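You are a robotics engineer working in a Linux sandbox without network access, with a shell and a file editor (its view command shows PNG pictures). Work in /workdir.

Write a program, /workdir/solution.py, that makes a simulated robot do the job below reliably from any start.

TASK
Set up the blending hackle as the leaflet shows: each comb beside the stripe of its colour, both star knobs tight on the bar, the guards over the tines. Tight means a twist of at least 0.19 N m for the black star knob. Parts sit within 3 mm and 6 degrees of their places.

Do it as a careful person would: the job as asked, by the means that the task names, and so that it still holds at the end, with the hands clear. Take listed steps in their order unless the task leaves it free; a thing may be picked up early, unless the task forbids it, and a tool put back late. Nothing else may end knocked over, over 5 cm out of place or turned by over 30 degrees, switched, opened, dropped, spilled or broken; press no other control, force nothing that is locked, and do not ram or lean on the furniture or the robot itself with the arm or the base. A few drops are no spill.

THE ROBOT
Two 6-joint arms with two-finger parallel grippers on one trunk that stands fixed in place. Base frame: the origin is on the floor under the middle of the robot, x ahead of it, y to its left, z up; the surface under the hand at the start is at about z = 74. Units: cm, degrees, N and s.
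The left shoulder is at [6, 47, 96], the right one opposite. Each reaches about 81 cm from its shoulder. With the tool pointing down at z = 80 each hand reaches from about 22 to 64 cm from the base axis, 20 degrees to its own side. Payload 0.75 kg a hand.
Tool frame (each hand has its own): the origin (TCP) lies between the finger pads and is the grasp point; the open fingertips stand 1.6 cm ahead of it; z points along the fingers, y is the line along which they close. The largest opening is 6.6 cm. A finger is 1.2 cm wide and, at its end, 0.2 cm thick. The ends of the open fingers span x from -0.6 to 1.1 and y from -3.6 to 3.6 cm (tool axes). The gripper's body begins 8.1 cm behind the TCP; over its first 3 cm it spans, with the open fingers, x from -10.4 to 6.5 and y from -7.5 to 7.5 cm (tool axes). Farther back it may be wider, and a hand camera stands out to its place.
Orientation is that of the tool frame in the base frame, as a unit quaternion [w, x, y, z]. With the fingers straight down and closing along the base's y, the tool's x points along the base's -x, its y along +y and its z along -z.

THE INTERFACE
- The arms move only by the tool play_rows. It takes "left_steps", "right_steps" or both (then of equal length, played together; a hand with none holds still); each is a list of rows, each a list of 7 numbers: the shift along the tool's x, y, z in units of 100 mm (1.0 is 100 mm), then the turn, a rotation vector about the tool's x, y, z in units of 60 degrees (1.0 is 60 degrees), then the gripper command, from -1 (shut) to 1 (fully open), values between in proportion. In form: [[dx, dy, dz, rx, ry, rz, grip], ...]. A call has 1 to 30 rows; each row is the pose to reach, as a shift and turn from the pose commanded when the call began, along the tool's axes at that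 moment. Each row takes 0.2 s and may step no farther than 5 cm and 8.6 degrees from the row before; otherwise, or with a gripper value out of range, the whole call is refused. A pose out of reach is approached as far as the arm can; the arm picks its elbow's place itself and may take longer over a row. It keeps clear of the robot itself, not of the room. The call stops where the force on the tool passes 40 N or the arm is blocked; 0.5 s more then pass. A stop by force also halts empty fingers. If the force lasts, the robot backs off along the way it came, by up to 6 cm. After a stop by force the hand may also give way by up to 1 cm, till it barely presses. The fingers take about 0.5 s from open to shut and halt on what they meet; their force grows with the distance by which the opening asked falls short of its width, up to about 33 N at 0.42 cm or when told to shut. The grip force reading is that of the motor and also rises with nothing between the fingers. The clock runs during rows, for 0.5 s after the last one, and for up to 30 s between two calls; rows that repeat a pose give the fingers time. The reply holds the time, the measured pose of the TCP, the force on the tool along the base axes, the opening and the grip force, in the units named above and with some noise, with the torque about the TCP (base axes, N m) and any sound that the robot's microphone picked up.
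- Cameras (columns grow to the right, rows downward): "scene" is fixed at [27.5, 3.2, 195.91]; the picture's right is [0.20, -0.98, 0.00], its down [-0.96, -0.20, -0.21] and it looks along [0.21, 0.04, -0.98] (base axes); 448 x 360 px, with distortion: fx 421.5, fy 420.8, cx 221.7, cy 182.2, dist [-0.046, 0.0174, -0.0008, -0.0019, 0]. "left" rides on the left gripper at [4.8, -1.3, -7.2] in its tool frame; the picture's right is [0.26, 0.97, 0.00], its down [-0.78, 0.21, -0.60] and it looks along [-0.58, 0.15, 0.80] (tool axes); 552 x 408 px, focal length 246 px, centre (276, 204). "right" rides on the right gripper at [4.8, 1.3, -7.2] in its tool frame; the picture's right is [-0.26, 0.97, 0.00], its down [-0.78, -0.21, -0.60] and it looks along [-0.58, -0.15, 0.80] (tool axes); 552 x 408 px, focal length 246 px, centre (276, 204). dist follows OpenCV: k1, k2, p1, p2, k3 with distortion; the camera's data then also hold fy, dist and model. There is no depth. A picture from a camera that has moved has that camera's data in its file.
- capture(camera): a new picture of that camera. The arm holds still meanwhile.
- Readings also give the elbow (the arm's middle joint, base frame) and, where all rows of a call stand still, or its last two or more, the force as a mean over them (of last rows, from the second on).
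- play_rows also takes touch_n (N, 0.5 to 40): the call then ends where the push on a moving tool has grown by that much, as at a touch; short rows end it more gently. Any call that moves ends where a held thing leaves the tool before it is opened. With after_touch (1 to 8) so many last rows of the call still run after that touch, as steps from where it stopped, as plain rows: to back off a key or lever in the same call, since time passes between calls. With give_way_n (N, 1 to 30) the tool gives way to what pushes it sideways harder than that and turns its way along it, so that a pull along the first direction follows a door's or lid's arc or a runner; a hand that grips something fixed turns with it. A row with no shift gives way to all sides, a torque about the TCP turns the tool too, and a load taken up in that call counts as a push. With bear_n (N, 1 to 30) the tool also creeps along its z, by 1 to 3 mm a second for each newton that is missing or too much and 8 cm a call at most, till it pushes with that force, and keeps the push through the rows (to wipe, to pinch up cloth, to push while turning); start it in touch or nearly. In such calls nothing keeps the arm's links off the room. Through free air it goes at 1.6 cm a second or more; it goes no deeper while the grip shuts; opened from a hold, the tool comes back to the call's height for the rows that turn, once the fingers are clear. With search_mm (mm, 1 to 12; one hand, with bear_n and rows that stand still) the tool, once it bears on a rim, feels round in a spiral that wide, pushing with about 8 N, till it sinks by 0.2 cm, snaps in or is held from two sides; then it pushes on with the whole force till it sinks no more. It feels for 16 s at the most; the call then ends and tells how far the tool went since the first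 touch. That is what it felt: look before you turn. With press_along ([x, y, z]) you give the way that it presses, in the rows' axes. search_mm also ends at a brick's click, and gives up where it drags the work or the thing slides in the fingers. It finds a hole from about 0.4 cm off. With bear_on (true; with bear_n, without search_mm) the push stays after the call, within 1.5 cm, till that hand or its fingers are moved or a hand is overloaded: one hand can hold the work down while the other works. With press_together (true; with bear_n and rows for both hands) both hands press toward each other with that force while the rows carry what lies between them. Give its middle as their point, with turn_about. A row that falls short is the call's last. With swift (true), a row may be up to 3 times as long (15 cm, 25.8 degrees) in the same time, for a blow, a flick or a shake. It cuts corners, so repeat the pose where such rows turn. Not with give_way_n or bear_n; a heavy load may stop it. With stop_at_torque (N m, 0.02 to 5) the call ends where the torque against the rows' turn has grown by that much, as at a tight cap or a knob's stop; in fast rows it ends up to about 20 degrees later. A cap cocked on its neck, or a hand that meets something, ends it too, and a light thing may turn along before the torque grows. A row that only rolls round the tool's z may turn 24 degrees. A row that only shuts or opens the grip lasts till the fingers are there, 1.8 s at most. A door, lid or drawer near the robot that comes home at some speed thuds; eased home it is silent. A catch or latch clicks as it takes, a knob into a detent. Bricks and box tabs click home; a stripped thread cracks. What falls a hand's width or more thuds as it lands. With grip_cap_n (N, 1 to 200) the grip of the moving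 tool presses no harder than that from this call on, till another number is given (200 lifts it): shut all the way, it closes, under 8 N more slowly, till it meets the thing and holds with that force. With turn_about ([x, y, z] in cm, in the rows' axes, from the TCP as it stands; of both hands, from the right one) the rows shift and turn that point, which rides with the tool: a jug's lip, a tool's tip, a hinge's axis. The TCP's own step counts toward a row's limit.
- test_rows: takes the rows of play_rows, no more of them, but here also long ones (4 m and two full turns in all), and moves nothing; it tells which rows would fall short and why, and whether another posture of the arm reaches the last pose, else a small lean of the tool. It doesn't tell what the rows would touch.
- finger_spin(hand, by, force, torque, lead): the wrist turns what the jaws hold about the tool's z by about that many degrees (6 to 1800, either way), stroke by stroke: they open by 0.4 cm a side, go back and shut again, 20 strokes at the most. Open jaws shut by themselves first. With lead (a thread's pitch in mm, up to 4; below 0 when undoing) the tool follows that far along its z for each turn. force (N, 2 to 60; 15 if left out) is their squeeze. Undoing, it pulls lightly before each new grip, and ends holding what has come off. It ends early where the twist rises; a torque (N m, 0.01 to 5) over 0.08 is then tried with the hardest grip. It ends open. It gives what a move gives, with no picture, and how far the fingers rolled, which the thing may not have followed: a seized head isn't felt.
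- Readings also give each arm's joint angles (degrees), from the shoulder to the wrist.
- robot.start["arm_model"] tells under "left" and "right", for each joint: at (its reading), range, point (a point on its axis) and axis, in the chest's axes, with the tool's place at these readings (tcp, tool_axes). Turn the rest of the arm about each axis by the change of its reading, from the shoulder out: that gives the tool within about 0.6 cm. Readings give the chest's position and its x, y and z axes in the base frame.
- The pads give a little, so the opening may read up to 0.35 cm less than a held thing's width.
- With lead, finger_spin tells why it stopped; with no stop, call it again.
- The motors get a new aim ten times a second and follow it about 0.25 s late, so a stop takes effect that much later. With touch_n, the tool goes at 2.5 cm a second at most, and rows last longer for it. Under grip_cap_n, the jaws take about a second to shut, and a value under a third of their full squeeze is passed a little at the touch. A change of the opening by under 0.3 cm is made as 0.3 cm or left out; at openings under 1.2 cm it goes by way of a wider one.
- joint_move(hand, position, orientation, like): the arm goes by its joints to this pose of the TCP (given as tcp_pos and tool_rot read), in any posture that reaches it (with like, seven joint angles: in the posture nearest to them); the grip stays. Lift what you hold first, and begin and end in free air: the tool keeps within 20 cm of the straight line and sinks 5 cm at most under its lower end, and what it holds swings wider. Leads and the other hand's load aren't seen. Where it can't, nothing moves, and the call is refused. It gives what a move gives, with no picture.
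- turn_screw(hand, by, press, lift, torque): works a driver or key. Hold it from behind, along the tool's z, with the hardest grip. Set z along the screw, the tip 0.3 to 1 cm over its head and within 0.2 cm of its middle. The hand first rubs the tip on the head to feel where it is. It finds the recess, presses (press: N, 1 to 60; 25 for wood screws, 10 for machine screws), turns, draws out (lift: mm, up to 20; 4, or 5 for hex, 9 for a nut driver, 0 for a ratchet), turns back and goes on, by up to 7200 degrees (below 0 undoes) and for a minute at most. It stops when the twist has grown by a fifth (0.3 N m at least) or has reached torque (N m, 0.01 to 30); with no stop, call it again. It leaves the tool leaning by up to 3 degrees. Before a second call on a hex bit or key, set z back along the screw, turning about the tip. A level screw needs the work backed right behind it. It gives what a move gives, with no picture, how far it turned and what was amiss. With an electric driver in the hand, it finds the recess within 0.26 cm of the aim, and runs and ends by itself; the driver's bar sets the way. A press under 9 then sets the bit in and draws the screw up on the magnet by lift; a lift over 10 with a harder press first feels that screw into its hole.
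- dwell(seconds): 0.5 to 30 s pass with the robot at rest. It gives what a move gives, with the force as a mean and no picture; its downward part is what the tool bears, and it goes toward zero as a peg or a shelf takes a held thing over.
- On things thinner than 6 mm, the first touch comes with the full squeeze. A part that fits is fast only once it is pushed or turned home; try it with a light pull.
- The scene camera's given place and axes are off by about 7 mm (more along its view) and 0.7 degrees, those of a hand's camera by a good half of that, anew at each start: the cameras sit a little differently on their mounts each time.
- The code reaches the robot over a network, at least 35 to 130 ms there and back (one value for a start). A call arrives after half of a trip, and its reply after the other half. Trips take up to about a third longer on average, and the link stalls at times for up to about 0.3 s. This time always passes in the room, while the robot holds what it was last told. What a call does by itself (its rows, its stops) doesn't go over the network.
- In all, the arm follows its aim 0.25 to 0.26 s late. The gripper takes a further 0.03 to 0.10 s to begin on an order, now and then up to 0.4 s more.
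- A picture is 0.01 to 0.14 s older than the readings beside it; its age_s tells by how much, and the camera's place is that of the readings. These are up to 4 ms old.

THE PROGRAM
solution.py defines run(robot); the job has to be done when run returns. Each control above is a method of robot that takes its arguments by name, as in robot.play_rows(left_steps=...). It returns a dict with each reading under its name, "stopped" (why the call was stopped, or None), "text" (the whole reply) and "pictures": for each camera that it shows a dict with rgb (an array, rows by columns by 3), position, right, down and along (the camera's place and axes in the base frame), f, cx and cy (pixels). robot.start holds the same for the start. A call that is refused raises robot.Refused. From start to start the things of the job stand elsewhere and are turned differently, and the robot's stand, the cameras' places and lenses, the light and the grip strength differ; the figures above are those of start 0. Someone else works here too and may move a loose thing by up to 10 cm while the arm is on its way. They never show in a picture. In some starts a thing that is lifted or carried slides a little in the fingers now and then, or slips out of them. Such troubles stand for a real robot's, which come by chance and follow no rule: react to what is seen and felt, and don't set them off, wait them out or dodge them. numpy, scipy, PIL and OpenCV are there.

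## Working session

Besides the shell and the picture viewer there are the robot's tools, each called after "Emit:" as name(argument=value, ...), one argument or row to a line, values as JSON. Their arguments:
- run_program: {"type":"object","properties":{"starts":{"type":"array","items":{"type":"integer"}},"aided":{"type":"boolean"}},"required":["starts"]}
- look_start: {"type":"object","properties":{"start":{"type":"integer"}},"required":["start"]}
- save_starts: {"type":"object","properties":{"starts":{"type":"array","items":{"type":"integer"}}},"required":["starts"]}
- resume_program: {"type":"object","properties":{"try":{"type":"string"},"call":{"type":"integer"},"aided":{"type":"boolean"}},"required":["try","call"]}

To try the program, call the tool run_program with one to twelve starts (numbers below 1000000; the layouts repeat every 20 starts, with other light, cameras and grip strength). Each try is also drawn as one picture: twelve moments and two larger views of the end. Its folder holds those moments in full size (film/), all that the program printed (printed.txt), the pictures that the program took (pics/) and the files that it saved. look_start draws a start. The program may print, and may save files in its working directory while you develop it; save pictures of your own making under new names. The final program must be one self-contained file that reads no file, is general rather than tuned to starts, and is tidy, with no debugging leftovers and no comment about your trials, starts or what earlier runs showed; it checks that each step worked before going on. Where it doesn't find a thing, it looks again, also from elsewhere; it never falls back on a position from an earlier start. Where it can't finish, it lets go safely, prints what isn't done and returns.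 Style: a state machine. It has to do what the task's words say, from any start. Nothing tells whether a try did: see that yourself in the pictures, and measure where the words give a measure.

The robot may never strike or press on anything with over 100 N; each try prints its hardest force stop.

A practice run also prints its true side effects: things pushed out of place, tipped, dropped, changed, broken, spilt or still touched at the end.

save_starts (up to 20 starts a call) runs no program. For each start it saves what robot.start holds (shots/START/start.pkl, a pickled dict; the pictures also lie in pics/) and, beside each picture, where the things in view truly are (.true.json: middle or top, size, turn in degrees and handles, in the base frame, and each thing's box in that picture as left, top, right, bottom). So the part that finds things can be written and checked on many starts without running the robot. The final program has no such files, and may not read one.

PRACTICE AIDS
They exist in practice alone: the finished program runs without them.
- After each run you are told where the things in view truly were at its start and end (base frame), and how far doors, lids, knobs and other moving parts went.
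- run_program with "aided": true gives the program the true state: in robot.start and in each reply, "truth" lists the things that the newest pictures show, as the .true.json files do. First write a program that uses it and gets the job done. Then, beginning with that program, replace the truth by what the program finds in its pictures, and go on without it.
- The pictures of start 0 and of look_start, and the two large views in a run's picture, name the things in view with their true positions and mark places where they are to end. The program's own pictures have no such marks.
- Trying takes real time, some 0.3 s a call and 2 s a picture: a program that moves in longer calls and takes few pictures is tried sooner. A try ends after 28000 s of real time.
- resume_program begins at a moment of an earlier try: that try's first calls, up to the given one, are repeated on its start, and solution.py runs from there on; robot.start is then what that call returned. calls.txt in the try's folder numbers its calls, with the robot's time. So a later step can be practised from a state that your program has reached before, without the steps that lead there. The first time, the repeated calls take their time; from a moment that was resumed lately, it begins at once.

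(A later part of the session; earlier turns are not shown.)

```bash
cd /workdir && ls && wc -l src/* dev/*.py && cat build.sh
```

```text
__pycache__
build.sh
dev
pics
runs
shots
solution.py
src
start0
tmp
  117 src/10_geometry.py
  264 src/20_vision.py
  323 src/30_arm.py
   87 src/40_parts.py
   48 dev/base0.py
  107 dev/blockfit.py
   59 dev/common.py
   10 dev/data.py
   45 dev/errfit.py
   28 dev/ex1.py
   50 dev/ex10.py
   29 dev/ex2.py
   24 dev/ex3.py
   39 dev/ex4.py
   13 dev/ex5.py
   14 dev/ex6.py
   26 dev/ex7.py
   24 dev/ex8.py
   29 dev/ex9.py
   23 dev/fingerfit.py
   46 dev/hooks.py
   27 dev/kin0.py
   15 dev/mont.py
    8 dev/rel.py
    3 dev/show.py
  119 dev/tools.py
 1577 total
#!/bin/bash
# build.sh final | dev | <experiment file> [upto]
cd /workdir
case "$1" in
 final) cat src/[0-9]*.py > solution.py;;
 dev) cat src/[0-9]*.py dev/hooks.py > solution.py;;
 *) cat src/[0-8]*.py dev/common.py "$1" dev/hooks.py > solution.py;;
esac
python -m py_compile solution.py
```

```bash
cd /workdir && cat src/00* 2>/dev/null; cat src/10_geometry.py src/20_vision.py
```

```text
import itertools

import cv2
import numpy as np
from scipy.spatial import ConvexHull
from scipy.spatial.transform import Rotation

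# ------------------------------------------------------------------ geometry (cm, degrees)


def shift(x=0.0, y=0.0, z=0.0):
    pose = np.eye(4)
    pose[:3, 3] = x, y, z
    return pose


def turn(x=0.0, y=0.0, z=0.0):
    pose = np.eye(4)
    pose[:3, :3] = cv2.Rodrigues(np.radians([x, y, z]))[0]
    return pose


def frame(axes, origin):
    pose = np.eye(4)
    left, _, right = np.linalg.svd(axes)
    pose[:3, :3], pose[:3, 3] = left @ right, origin
    return pose


def inverse(pose):
    result = np.eye(4)
    result[:3, :3] = pose[:3, :3].T
    result[:3, 3] = -pose[:3, :3].T @ pose[:3, 3]
    return result


def apply(pose, points):
    return np.asarray(points, float) @ pose[:3, :3].T + pose[:3, 3]


def moved(pose, step):
    """The pose after a shift and a turn (six numbers) in its own axes."""
    return pose @ shift(*step[:3]) @ turn(*step[3:])


def difference(start, end):
    """The step that moves start to end."""
    between = inverse(start) @ end
    return np.r_[between[:3, 3], Rotation.from_matrix(between[:3, :3]).as_rotvec(degrees=True)]


def flat(x, y, z, yaw):
    return shift(x, y, z) @ turn(z=yaw)


def yaw_of(pose):
    return np.degrees(np.arctan2(pose[1, 0], pose[0, 0]))


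def tilt_of(pose):
    return np.degrees(np.arccos(np.clip(pose[2, 2], -1, 1)))


def wrap(angle, period=360.0):
    return (angle + period / 2) % period - period / 2


def unit(vectors):
    return vectors / np.maximum(np.linalg.norm(vectors, axis=-1, keepdims=True), 1e-9)


def apart(a, b):
    """The level distance between two poses."""
    return np.linalg.norm(a[:2, 3] - b[:2, 3])


class Convex:
    """A convex body: its corners, its planes and its edges with their two faces."""

    def __init__(self, corners):
        self.corners = np.array(corners, float)
        hull = ConvexHull(self.corners)
        self.planes = np.unique(hull.equations.round(6), axis=0)
        edges = []
        for i, neighbours in enumerate(hull.neighbors):
            for j in neighbours:
                a, b = hull.equations[i, :3], hull.equations[j, :3]
                if j > i and a @ b < 0.9999:
                    ends = np.intersect1d(hull.simplices[i], hull.simplices[j])
                    edges.append([*self.corners[ends], a, b])
        self.edges = np.array(edges)

    def pierce(self, eye, points):
        """Where the rays from the eye (0) through the points (1) enter and leave."""
        rate = (points - eye) @ self.planes[:, :3].T
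        rate[np.abs(rate) < 1e-9] = 1e-9
        at = -(self.planes[:, :3] @ eye + self.planes[:, 3]) / rate
        return np.where(rate < 0, at, -np.inf).max(1), np.where(rate > 0, at, np.inf).min(1)

    def distance(self, points):
        """About how far the points lie outside (below zero: inside)."""
        return (points @ self.planes[:, :3].T + self.planes[:, 3]).max(1)


def box(length, width, bottom, top, x=0.0, y=0.0):
    return Convex(list(itertools.product((x - length / 2, x + length / 2),
                                         (y - width / 2, y + width / 2), (bottom, top))))


def ring(radius, z, count, phase=0.0, x=0.0, y=0.0):
    angle = np.radians(phase + np.arange(count) * 360 / count)
    return np.c_[x + radius * np.cos(angle), y + radius * np.sin(angle), np.full(count, z)]


def prism(radius, bottom, top, count, x=0.0, y=0.0):
    return Convex(np.r_[ring(radius, bottom, count, 0, x, y), ring(radius, top, count, 0, x, y)])


# ------------------------------------------------------------------ pictures and edge fitting

GREY = np.array([0.3, 0.5, 0.2])


class View:
    """A picture without distortion, its camera's pose and the bodies that may hide things in it."""

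    def __init__(self, picture, pose, gains=1.0):
        self.f, self.centre = picture["f"], np.array([picture["cx"], picture["cy"]])
        rgb = np.ascontiguousarray(picture["rgb"])
        if picture.get("dist") is not None:
            lens, ideal = (np.array([[self.f, 0, self.centre[0]], [0, fy, self.centre[1]], [0, 0, 1]])
                           for fy in (picture.get("fy", self.f), self.f))
            rgb = cv2.undistort(rgb, lens, np.array(picture["dist"], float), None, ideal)
        self.rgb = np.minimum(rgb * gains, 255 * np.min(gains)).astype(np.float32)
        self.size = np.array(rgb.shape[1::-1])
        self.pose = pose
        self.screens = []
        self.shades = {}

    @property
    def eye(self):
        return self.pose[:3, 3]

    def move_to(self, pose):
        change = pose @ inverse(self.pose)
        self.pose, self.screens = pose, [(change @ place, bodies) for place, bodies in self.screens]

    def project(self, points):
        local = apply(inverse(self.pose), points)
        depth = local[..., 2:]
        return np.where(depth > 0.3, self.f * local[..., :2] / np.maximum(depth, 0.3) + self.centre, -1e4)

    def rays(self, pixels):
        pixels = (np.asarray(pixels, float) - self.centre) / self.f
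        return np.concatenate([pixels, np.ones_like(pixels[..., :1])], -1) @ self.pose[:3, :3].T

    def on_level(self, pixels, z):
        rays = self.rays(pixels)
        return self.eye + rays * (z - self.eye[2]) / np.minimum(rays[..., 2:], -1e-3)

    def inside(self, pixels, border=3):
        return ((pixels >= border) & (pixels <= self.size - 1 - border)).all(-1)

    def sample(self, image, pixels):
        maps = pixels.astype(np.float32).reshape(len(pixels), -1, 2)
        values = cv2.remap(image, maps, None, cv2.INTER_LINEAR, borderMode=cv2.BORDER_REPLICATE)
        return values.reshape(pixels.shape[:-1] + image.shape[2:])

    def shows(self, points, screens=()):
        """Which points lie in the picture with no known body before them."""
        shown = self.inside(self.project(points))
        for pose, bodies in [*self.screens, *screens]:
            back = inverse(pose)
            eye, local = apply(back, self.eye), apply(back, points)
            for body in bodies:
                enter, leave = body.pierce(eye, local)
                shown &= ~((enter < leave) & (enter < 0.995) & (leave > 0))
        return shown

    def cover(self, screens):
        """A mask of the pixels that these bodies cover."""
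        mask = np.zeros(self.rgb.shape[:2], np.uint8)
        for pose, bodies in screens:
            for body in bodies:
                pixels = self.project(apply(pose, body.corners))
                pixels = pixels[pixels[:, 0] > -1e4]
                if len(pixels) > 2:
                    hull = cv2.convexHull((pixels * 4).round().astype(np.int32))
                    cv2.fillConvexPoly(mask, hull, 1, shift=2)
        return mask > 0

    def shade(self, name):
        """A map from -1 to 1 of how well each pixel has the named colour."""
        if not self.shades:
            logs = np.log(cv2.GaussianBlur(self.rgb, (0, 0), 0.7) + 8)
            warm, green = logs[..., 0] - logs[..., 2], logs[..., 1] - (logs[..., 0] + logs[..., 2]) / 2
            light = np.exp(logs @ GREY.astype(np.float32))
            red = ramp(green, -0.13, -0.27) * ramp(warm, 0.25, 0.45)
            plain = ramp(np.abs(warm), 0.26, 0.14)
            table = plain * ramp(green, 0.035, 0.065)
            self.shades = {"red": red, "blue": ramp(warm, -0.15, -0.4), "wood": ramp(warm, 0.2, 0.38) * (1 - red),
                           "table": table, "grey": plain - table, "black": ramp(light, 105, 75) * plain,
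                           "light": ramp(light, 40, 280), "free": ~self.cover(self.screens)}
        return 2 * self.shades[name].astype(np.float32) - 1


def ramp(values, none, full):
    return np.clip((values - none) / (full - none), 0, 1)


class Plan:
    """A level grid over the table on which pictures are laid out and shapes are looked for."""

    def __init__(self, low, high, cell):
        self.cell = cell
        self.grid = np.stack(np.meshgrid(*(np.arange(a, b, cell) for a, b in zip(low, high)), indexing="ij"), -1)

    def layer(self, views, shade, *levels):
        """How well the upright column over each cell has the shade; 0 where no view shows it."""
        total, count = 0.0, 0.0
        for view in views:
            values = []
            for z in levels:
                pixels = view.project(np.dstack([self.grid, np.full(self.grid.shape[:2], z)]))
                known = view.inside(pixels, 1) & (view.sample(view.shade("free"), pixels) > 0)
                values.append(np.where(known, view.sample(view.shade(shade), pixels), np.nan))
            values = np.fmin.reduce(values)
            total, count = total + np.nan_to_num(values), count + np.isfinite(values)
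        return (total / np.maximum(count, 1)).astype(np.float32)

    def search(self, layers, yaws, count=1, gap=2.5):
        """The best places (score, x, y, yaw) of a shape: for each layer, rectangles (x, y, length, width, weight)."""
        reach = max(np.hypot(abs(x) + length / 2, abs(y) + width / 2)
                    for _, shape in layers for x, y, length, width, _ in shape)
        steps = np.arange(-int(reach / self.cell) - 1, int(reach / self.cell) + 2) * self.cell
        spots = np.stack(np.meshgrid(steps, steps, indexing="ij"), -1)
        scores = []
        for yaw in yaws:
            u, v = np.moveaxis(spots @ turn(z=yaw)[:2, :2], -1, 0)
            kernels = [sum(weight * ramp(length / 2 - np.abs(u - x), -self.cell / 2, self.cell / 2)
                           * ramp(width / 2 - np.abs(v - y), -self.cell / 2, self.cell / 2)
                           for x, y, length, width, weight in shape) for _, shape in layers]
            scores.append(sum(cv2.filter2D(layer, -1, kernel, borderType=cv2.BORDER_CONSTANT)
                              for (layer, _), kernel in zip(layers, kernels)) / np.abs(kernels).sum())
        best, which, found = np.max(scores, 0), np.argmax(scores, 0), []
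        for _ in range(count):
            cell = np.unravel_index(best.argmax(), best.shape)
            found.append((best[cell], *self.grid[cell], yaws[which[cell]]))
            best[np.linalg.norm(self.grid - self.grid[cell], axis=2) < gap] = -1
        return found


def edge_rows(a, b, outward, colour, eye, signed=True, spacing=0.016):
    """Samples along an edge: point, tangent, outward way, colour weights, sign flag.

    The weighted colour falls in the outward way, or, without a sign, just changes."""
    a, b = np.asarray(a, float), np.asarray(b, float)
    length = np.linalg.norm(b - a)
    count = int(np.clip(length / (spacing * np.linalg.norm((a + b) / 2 - eye)), 1, 60) + 0.5)
    margin = min(0.12 / length, 0.25)
    along = margin + (1 - 2 * margin) * (np.arange(count) + 0.5) / count
    rest = np.r_[(b - a) / length, outward, colour, signed]
    return np.c_[a + along[:, None] * (b - a), np.tile(rest, (count, 1))]


def rectangle_rows(x, y, z, length, width, colour, eye, sign=1.0):
    corners = np.array([[1, 1, 0], [-1, 1, 0], [-1, -1, 0], [1, -1, 0]]) * [length / 2, width / 2, 0]
    return np.vstack([edge_rows(a + [x, y, z], b + [x, y, z], sign * unit(a + b), colour, eye)
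                      for a, b in zip(corners, np.roll(corners, -1, 0))])


def circle_rows(x, y, z, radius, colour, count=16, sign=1.0):
    outward = ring(1.0, 0.0, count)
    return np.c_[outward * radius + [x, y, z], np.cross([0, 0, 1], outward), sign * outward,
                 np.tile(colour, (count, 1)), np.ones(count)]


def outline_rows(bodies, eye, colour, signed=True, rounding=0.0, spacing=0.016):
    """Samples along the silhouette of a union of convex bodies with rounded edges."""
    found = [np.zeros((0, 13))]
    for body in bodies:
        for a, b, first, second in body.edges:
            if (first @ (eye - a) > 0) == (second @ (eye - a) > 0):
                continue
            outward = unit(np.cross(b - a, a - eye))
            outward *= np.sign(outward @ (first + second))
            rows = edge_rows(a, b, outward, colour, eye, signed, spacing)
            for other in bodies:
                if other is not body:
                    enter, leave = other.pierce(eye, rows[:, :3] + 0.03 * outward)
                    rows = rows[enter > leave]
            rows[:, :3] += rounding * outward
            found.append(rows)
    return np.vstack(found)


def crease_rows(bodies, eye, colour, signed=False):
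    """Samples along the visible edges between two visible faces; the upper face is the inner side."""
    found = [np.zeros((0, 13))]
    for body in bodies:
        for a, b, first, second in body.edges:
            if min(first @ unit(eye - a), second @ unit(eye - a)) < 0.12:
                continue
            outward = (second - first) * (1 if first[2] > second[2] else -1)
            rows = edge_rows(a, b, unit(outward), colour, eye, signed)
            for other in bodies:
                if other is not body:
                    enter, leave = other.pierce(eye, rows[:, :3] + 0.02 * (first + second))
                    rows = rows[(enter > leave) | (enter > 1)]
            found.append(rows)
    return np.vstack(found)


def match_edges(view, pose, rows, reach, contrast):
    """For each sample: its pixel, its normal in the picture, how far along that the edge lies, and if one does."""
    points = apply(pose, rows[:, :3])
    pixels = view.project(points)
    tangent = unit(view.project(points + 0.01 * rows[:, 3:6] @ pose[:3, :3].T) - pixels)
    normal = tangent[:, ::-1] * [-1, 1]
    outward = view.project(points + 0.01 * rows[:, 6:9] @ pose[:3, :3].T) - pixels
    normal *= np.where((outward * normal).sum(1) < 0, -1, 1)[:, None]
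    steps = np.arange(-reach - 1.0, reach + 1.01, 0.5)
    line = pixels[:, None] + steps[:, None] * normal[:, None]
    colours = sum(view.sample(view.rgb, line + side * tangent[:, None]) for side in (-1, 0, 1)) / 3
    profile = (colours * rows[:, None, 9:12]).sum(2)
    slope = profile[:, :-2] - profile[:, 2:]
    slope = np.where(rows[:, 12:] > 0, slope, np.abs(slope))
    middle, steps = slope[:, 1:-1], steps[2:-2]
    peaks = (middle >= slope[:, :-2]) & (middle > slope[:, 2:]) & (middle > contrast)
    score = peaks * np.sqrt(np.abs(middle)) * np.exp(-0.5 * (steps / (0.7 * reach + 0.5)) ** 2)
    best, each = score.argmax(1), np.arange(len(rows))
    before, peak, after = (slope[each, best + k] for k in range(3))
    offset = steps[best] + 0.25 * (before - after) / np.minimum(before - 2 * peak + after, -1e-6)
    return pixels, normal, offset, peaks[each, best]


class Fit:
    """A fitted pose, the share and number of the expected edge samples that agree with it, and its covariance."""

    def __init__(self, pose, share, count, covariance):
        self.pose, self.share, self.count, self.covariance = pose, share, count, covariance


def fit_pose(views, model, pose, sigma, reaches=(6, 4, 3, 2, 1.5), screens=(), prior=None, contrast=5.0):
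    """Moves the pose till the model's edges lie on those of the views.

    model(eye) gives the edge samples; sigma tells how far the pose may stray from the prior, in its own axes."""
    prior = pose if prior is None else prior
    stiffness = 1 / np.asarray(sigma, float) ** 2
    for reach in reaches:
        slopes, offsets, expected = [np.zeros((0, 6))], [np.zeros(0)], 0
        for view in views:
            rows = model(apply(inverse(pose), view.eye))
            rows = rows[view.shows(apply(pose, rows[:, :3]), screens)]
            if len(rows) == 0:
                continue
            pixels, normal, offset, found = match_edges(view, pose, rows, reach, contrast)
            change = [view.project(apply(moved(pose, 1e-3 * step), rows[:, :3])) - pixels for step in np.eye(6)]
            slopes.append(np.einsum("knd,nd->nk", 1e3 * np.array(change), normal)[found])
            offsets.append(offset[found])
            expected += len(rows)
        slopes, offsets = np.vstack(slopes), np.concatenate(offsets)
        step, strayed = np.zeros(6), difference(prior, pose)
        for scale in np.geomspace(reach, max(reach / 5, 0.35), 5):
            weight = 2 / (1 + ((offsets - slopes @ step) / scale) ** 2) ** 2 / max(scale, 1.0) ** 2
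            information = slopes.T @ (slopes * weight[:, None]) + np.diag(stiffness)
            step = np.linalg.solve(information, slopes.T @ (weight * offsets) - stiffness * strayed)
        pose = moved(pose, step)
    count = int((np.abs(offsets - slopes @ step) < 0.8).sum())
    return Fit(pose, count / max(expected, 1), count, np.linalg.inv(information))



def best_fit(views, model, guesses, sigma, reaches, screens=(), enough=0.85):
    """The best of the fits from several first guesses."""
    fits = []
    for guess in guesses:
        fits.append(fit_pose(views, model, guess, sigma, reaches, screens))
        if fits[-1].share > enough and fits[-1].count > 15:
            break
    return max(fits, key=lambda fit: fit.count * fit.share ** 2)
```

```bash
cd /workdir && cat src/30_arm.py
```

```text
# ------------------------------------------------------------------ the arms

SHOULDER = np.array([6.0, 47.0, 96.0])
UPPER_ARM, ELBOW_SET, FOREARM, HAND = 30.0, 5.955, 30.0, 19.97
JOINT_LOW = np.array([-170, -45, 27, -115, 14, -168])
JOINT_HIGH = np.array([170, 66, 150, 115, 122, 168])
STIFFNESS = np.array([1.2, 4.0, 5.0, 0.8, 2.5, 0.15])  # N m a degree
OPEN = 6.6
TABLE = 74.0
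DOWN = np.diag([-1.0, 1.0, -1.0, 1.0])
TIPS = shift(0.47, 0.0, 1.6)
CAMERAS = {
    "left": frame([[0.2563, -0.7758, -0.5765], [0.9666, 0.2055, 0.1531], [0, -0.5965, 0.8026]], [4.858, -1.2, -7.138]),
    "right": frame([[-0.2562, -0.7756, -0.5769], [0.9666, -0.2054, -0.1531], [0, -0.5969, 0.8024]],
                   [4.865, 1.263, -7.223]),
}
# How far the terms of an arm's error model may stray: base, flange, joint zeros, waves of the big joints, links.
ERROR_SIGMA = np.r_[[0.3] * 6, [0.15] * 3, [0.3] * 3, 1, 1, 1, 2.5, 1.5, 2.5, [0.45] * 6, 0.3, 0.3]


def hand_pose(point, heading, lean=0.0, towards=None):
    """The tool with its fingertips at the point, its camera facing the heading and its fingers leaning.

    They point away from the wrist towards the heading, unless another bearing is given."""
    towards = heading if towards is None else towards
    return shift(*point) @ turn(z=towards) @ turn(y=-lean) @ turn(z=heading - towards) @ DOWN @ inverse(TIPS)


def forward(shoulder, angles, stretch=(0.0, 0.0)):
    waist, lift, elbow, roll, pitch, spin = angles
    return (shift(*shoulder) @ turn(z=waist) @ turn(y=lift) @ shift(ELBOW_SET, 0, UPPER_ARM + stretch[0])
            @ turn(y=elbow) @ shift(z=FOREARM + stretch[1]) @ turn(z=roll) @ turn(y=pitch) @ turn(z=spin)
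            @ shift(z=HAND))


def backward(shoulder, pose):
    """The joint angles for a tool pose; for one out of reach, those of the straight arm."""
    wrist = pose[:3, 3] - HAND * pose[:3, 2] - shoulder
    upper, span = np.hypot(UPPER_ARM, ELBOW_SET), np.linalg.norm(wrist)
    bend = np.arctan2(ELBOW_SET, UPPER_ARM)
    cosines = (upper ** 2 + span ** 2 - FOREARM ** 2) / (2 * upper * span), \
        (span ** 2 - upper ** 2 - FOREARM ** 2) / (2 * upper * FOREARM)
    inner, outer = np.arccos(np.clip(cosines, -1, 1))
    waist, lift, elbow = np.degrees([np.arctan2(wrist[1], wrist[0]),
                                     np.arctan2(np.hypot(*wrist[:2]), wrist[2]) - inner - bend, outer + bend])
    rest = (turn(z=waist) @ turn(y=lift + elbow))[:3, :3].T @ pose[:3, :3]
    hand = np.arctan2(rest[1, 2], rest[0, 2]), np.arccos(np.clip(rest[2, 2], -1, 1)), np.arctan2(rest[2, 1], -rest[2, 0])
    return np.r_[waist, lift, elbow, np.degrees(hand)]


def in_range(angles):
    return bool(((angles > JOINT_LOW) & (angles < JOINT_HIGH)).all())


def finger_rows(width):
    """Samples along the dark outline of the two open fingertips."""
    rows = []
    for side in (1, -1):
        front, rear = np.array([[0.964, side * (width / 2 + 0.031), 1.672], [-0.016, side * (width / 2 - 0.019), 1.555]])
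        for a, b, outward in ((front, front + [0.609, side * 1.275, -3], [1, 0, 0.6]), (front, rear, [0, -side, 0.5]),
                              (rear, rear + [-1.053, side * 0.285, -3], [-0.3, -side, 0])):
            rows.append(edge_rows(a, b, outward, -GREY, CAMERAS["left"][:3, 3], spacing=0.013))
    return np.vstack(rows)


def finger_body(side, levels):
    return Convex([[x, side * y, z] for z, xs, ys in levels for x in xs for y in ys])


FINGERS = {side: [finger_body(side, [(1.72, (-0.08, 1.02), (-0.05, 0.1)), (-4.2, (-2.15, 2.25), (0.45, 2.6))]),
                  finger_body(side, [(-4.05, (-2.1, 2.35), (0.4, 2.5)), (-4.7, (-2.3, 3.0), (0.4, 2.65)),
                                     (-6.2, (-2.8, 2.95), (0.4, 2.75))])] for side in (1, -1)}


def finger_screens(pose, width):
    return [(pose @ shift(y=side * width / 2), bodies) for side, bodies in FINGERS.items()]


class Arm:
    """One arm. Its poses are those of the real fingers: the motor readings corrected by an error model."""

    def __init__(self, robot, name):
        self.robot, self.name = robot, name
        self.side = 1 if name == "left" else -1
        self.shoulder = SHOULDER * [1, self.side, 1]
        self.errors = np.zeros(len(ERROR_SIGMA))
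        self.mount = CAMERAS[name]
        self.gains = np.ones(3)
        self.order = OPEN
        self.read(robot.start)
        self.resume()

    def read(self, reply):
        w, x, y, z = reply[self.name + "_tool_rot"]
        joints = np.delete(reply[self.name + "_joint angles"], 2) * [-self.side, 1, 1, -self.side, 1, -self.side]
        axes = Rotation.from_quat([x, y, z, w]).as_matrix() + forward(self.shoulder, joints)[:3, :3]
        self.angles = backward(self.shoulder, frame(axes, reply[self.name + "_tcp_pos"]))
        self.width = reply[self.name + "_grip_width"]
        self.reply = reply

    def pose_at(self, angles, errors=None):
        errors = self.errors if errors is None else errors
        wave = np.radians(2 * (angles[:3] - [-35 * self.side, 35, 70]))
        angles = angles + errors[12:18] + np.r_[errors[18:21] * np.sin(wave) + errors[21:24] * (np.cos(wave) - 1), 0, 0, 0]
        base = moved(shift(*self.shoulder), errors[:6])
        return moved(base @ forward(np.zeros(3), angles, errors[24:26]), errors[6:12])

    @property
    def pose(self):
        return self.pose_at(self.angles)

    def solve(self, pose):
        """The joint angles that put the real fingers at this pose."""
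        ideal = angles = backward(self.shoulder, pose)
        aim = pose
        for _ in range(3):
            aim = pose @ inverse(self.pose_at(angles)) @ forward(self.shoulder, angles)
            angles = backward(self.shoulder, aim)
        angles[5] = ideal[5] + wrap(angles[5] - ideal[5])
        return angles

    def reaches(self, pose):
        return in_range(self.solve(pose))

    def bearing(self, point):
        return np.degrees(np.arctan2(point[1] - self.shoulder[1], point[0] - self.shoulder[0]))

    def distance(self, point):
        return np.linalg.norm(point[:2] - self.shoulder[:2])

    def slack(self, angles):
        """How far each joint sags under its order, and how far friction lets it trail."""
        lift, fore = np.radians([angles[1], angles[1] + angles[2]])
        load = 5.4 * np.sin(lift + 0.17) + 2.9 * np.sin(fore)
        return (np.array([0, 0.2 + 0.14 * load, 0.35, 0, 0, 0]),
                np.array([0.06, 0.16 + 0.095 * abs(load), 0.2, 0.06, 0.06, 0.06]))

    def levers(self, angles):
        """For each joint, its torque for a unit force on the fingertips along each of the base axes."""
        tips = [(forward(self.shoulder, angles + step) @ TIPS)[:3, 3] for step in np.r_[np.zeros((1, 6)), 1e-3 * np.eye(6)]]
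        return np.degrees(np.array(tips[1:]) - tips[0]) * 10

    def order_for(self, angles, way, push=None):
        sag, trail = self.slack(angles)
        strain = 0 if push is None else self.levers(angles) @ push / STIFFNESS
        return forward(self.shoulder, angles - sag + way * trail + strain)

    def push(self):
        """The force of the fingertips, told by how far the joints stay from their orders."""
        sag, trail = self.slack(self.angles)
        strain = backward(self.shoulder, self.aim) + sag - self.way * trail - self.angles
        weight = 1 / (0.15 + 0.3 * trail[:5]) / STIFFNESS[:5]
        return np.linalg.lstsq(self.levers(self.angles)[:5] * weight[:, None],
                               (strain * STIFFNESS)[:5] * weight, rcond=None)[0]

    def play(self, orders, **options):
        """Sends poses to the motors, 30 at a time. Tells whether all of them were played."""
        for first in range(0, len(orders), 30):
            part = orders[first:first + 30]
            grip = float(np.clip(2 * self.order / OPEN - 1, -1, 1))
            rows = [(difference(self.aim, order) / [10, 10, 10, 60, 60, 60]).tolist() + [grip] for order in part]
            self.read(self.robot.play_rows(**{self.name + "_steps": rows}, **options))
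            self.aim = part[-1]
            if self.reply["stopped"]:
                self.resume()
                return False
        return True

    def resume(self):
        """Takes up from the readings after the robot has moved or stopped by itself."""
        self.way = np.zeros(6)
        self.aim = self.order_for(self.angles, self.way)

    def trace(self, path, free=True, push=None, **options):
        """Leads the joints along a path, each with the lead that its friction needs."""
        orders, before = [], self.angles
        for angles in path:
            moving = np.abs(angles - before) > 0.04
            self.way = np.where(moving, np.sign(angles - before), self.way)
            before = np.where(moving, angles, before)
            orders.append(self.order_for(angles, self.way, push))
        rows, last = [], self.aim
        for order in orders:
            step = difference(last, order)
            count = int(max(np.linalg.norm(step[:3]) / 4.6, np.linalg.norm(step[3:]) / 8.2)) + 1
            rows += [moved(last, step * k / count) for k in range(1, count + 1)]
            last = order
        done = self.play(rows, **options)
        if done and free:
            drift = difference(self.aim, self.order_for(self.angles, self.way))
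            self.aim = moved(self.aim, drift * (1.0 if np.linalg.norm(drift[:3]) > 0.5 else 0.6))
        return done

    def route(self, stations, speed, straight):
        """Joint angles for rows through the stations, at a speed in cm a row, slowing down at the end."""
        dense, last = [self.angles], self.pose
        for station in stations:
            step = difference(last, station)
            count = int(max(np.linalg.norm(step[:3]) / 2, np.linalg.norm(step[3:]) / 6)) + 1
            if straight:
                dense += [self.solve(moved(last, step * k / count)) for k in range(1, count + 1)]
            else:
                dense += list(np.linspace(dense[-1], self.solve(station), count + 1)[1:])
            last = station
        dense = np.array(dense)
        if not all(in_range(angles) for angles in dense[-1:]):
            raise Trouble(f"the {self.name} hand can't reach there")
        poses = [forward(self.shoulder, angles) for angles in dense]
        steps = np.array([difference(a, b) for a, b in zip(poses, poses[1:])])
        lengths = np.maximum(np.linalg.norm(steps[:, :3], axis=1), np.linalg.norm(steps[:, 3:], axis=1) / 2.2)
        marks = np.r_[0, np.cumsum(np.maximum(lengths, 0.25 * np.abs(np.diff(dense, axis=0)).max(1)) + 1e-6)]
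        stops, pace = [marks[-1]], min(speed, 0.12)
        while stops[-1] - pace > 0:
            stops.append(stops[-1] - pace)
            pace = min(speed, 2.5 * pace)
        return np.array([[np.interp(stop, marks, joint) for joint in dense.T] for stop in stops[::-1]])

    def go(self, *stations, speed=3.5, straight=True, free=True, **options):
        return self.trace(self.route(stations, speed, straight), free, **options)

    def miss(self, pose, point=(0, 0, 0)):
        """How far a point that rides with the tool lies from where this pose would put it."""
        return np.linalg.norm(apply(pose, point) - apply(self.pose, point))

    def settle(self, pose, point=(0, 0, 0), within=0.05, speed=1.5):
        """Goes to the pose and corrects what friction left."""
        for _ in range(3):
            self.go(pose, speed=speed)
            if self.miss(pose, point) < within:
                break

    def grip(self, width, rows=2, **options):
        self.order = width
        self.play([self.aim] * rows, **options)

    def view(self, picture=None):
        picture = picture or self.robot.capture(camera=self.name)["pictures"][self.name]
        view = View(picture, self.pose @ self.mount, self.gains)
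        view.arm, view.angles = self, self.angles
        view.screens = finger_screens(self.pose, self.width)
        return view

    def balance(self, view):
        """Sets the camera's gains so that the table has its usual colour."""
        pixels = view.project(np.dstack([Plan((33, -45), (62, 45), 0.5).grid, np.full((58, 180), TABLE)]))
        colours = view.sample(cv2.blur(view.rgb, (5, 5)), pixels)[view.inside(pixels)] + 1
        logs = np.log(colours)
        warm, green = logs[:, 0] - logs[:, 2], logs[:, 1] - (logs[:, 0] + logs[:, 2]) / 2
        table = (np.abs(warm - 0.08) < 0.2) & (green > 0.06) & (colours[:, 1] > 60)
        if table.sum() > 200:
            change = np.array([132, 142, 127]) / np.median(colours[table], 0)
            self.gains = self.gains * change
            view.rgb, view.shades = np.minimum(view.rgb * change, 255 * self.gains.min()).astype(np.float32), {}

    def find_fingers(self, picture):
        """Measures the camera's place on the gripper from the open fingers in its picture."""
        rows = finger_rows(self.width)
        fit = fit_pose([View(picture, CAMERAS[self.name])], lambda eye: rows, np.eye(4), [0.35] * 3 + [0.25] * 3,
                       (24, 24, 16, 10, 6, 4, 3, 2))
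        self.mount = inverse(fit.pose) @ CAMERAS[self.name]
        return fit.share > 0.8


class Trouble(Exception):
    """A step did not work."""


class Calibration:
    """A Kalman filter over both arms' error models and the places of the things that lie flat on the table."""

    def __init__(self, arms):
        self.arms = arms
        self.values = np.zeros(2 * len(ERROR_SIGMA))
        self.covariance = np.diag(np.tile(ERROR_SIGMA, 2) ** 2)
        self.marks = {}

    def add(self, name, pose):
        """Starts a landmark anew near this pose."""
        if name not in self.marks:
            self.marks[name] = len(self.values), pose[2, 3]
            self.values, self.covariance = np.pad(self.values, (0, 3)), np.pad(self.covariance, (0, 3))
        own = slice(self.marks[name][0], self.marks[name][0] + 3)
        self.values[own] = pose[0, 3], pose[1, 3], yaw_of(pose)
        self.covariance[own], self.covariance[:, own] = 0, 0
        self.covariance[own, own] = np.diag([10.0, 10.0, 20.0]) ** 2

    def place(self, name, values=None):
        first, height = self.marks[name]
        x, y, yaw = (self.values if values is None else values)[first:first + 3]
        return flat(x, y, height, yaw)

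    def update(self, name, view, fit):
        """Takes in a sighting of a landmark, and puts the view's camera where the new model has it."""
        arm, size = view.arm, len(ERROR_SIGMA)
        seen = inverse(view.pose) @ fit.pose
        own = size * self.arms.index(arm) + np.arange(size)
        used = np.r_[own, self.marks[name][0] + np.arange(3)]
        noise = 4 * fit.covariance + np.diag([0.1, 0.1, 0.15, 0.8, 0.8, 0.3]) ** 2

        def misfit(values):
            return difference(self.place(name, values), arm.pose_at(view.angles, values[own]) @ arm.mount @ seen)

        for fresh in (False, True):
            values = self.values
            for _ in range(2):
                slopes, now = np.zeros((6, len(values))), misfit(values)
                slopes[:, used] = np.array([misfit(values + 1e-3 * step) - now
                                            for step in np.eye(len(values))[used]]).T * 1e3
                surprise = now + slopes @ (self.values - values)
                weight = np.linalg.inv(slopes @ self.covariance @ slopes.T + noise)
                gain = self.covariance @ slopes.T @ weight
                values = self.values - gain @ surprise
            self.surprise = surprise @ weight @ surprise
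            if self.surprise < 30:
                self.values, self.covariance = values, self.covariance - gain @ slopes @ self.covariance
                break
            if not fresh:
                self.add(name, flat(*fit.pose[:2, 3], self.marks[name][1], yaw_of(fit.pose)))
        for number, each in enumerate(self.arms):
            each.errors = self.values[size * number:size * (number + 1)].copy()
        view.move_to(arm.pose_at(view.angles) @ arm.mount)
        return view.pose @ seen
```

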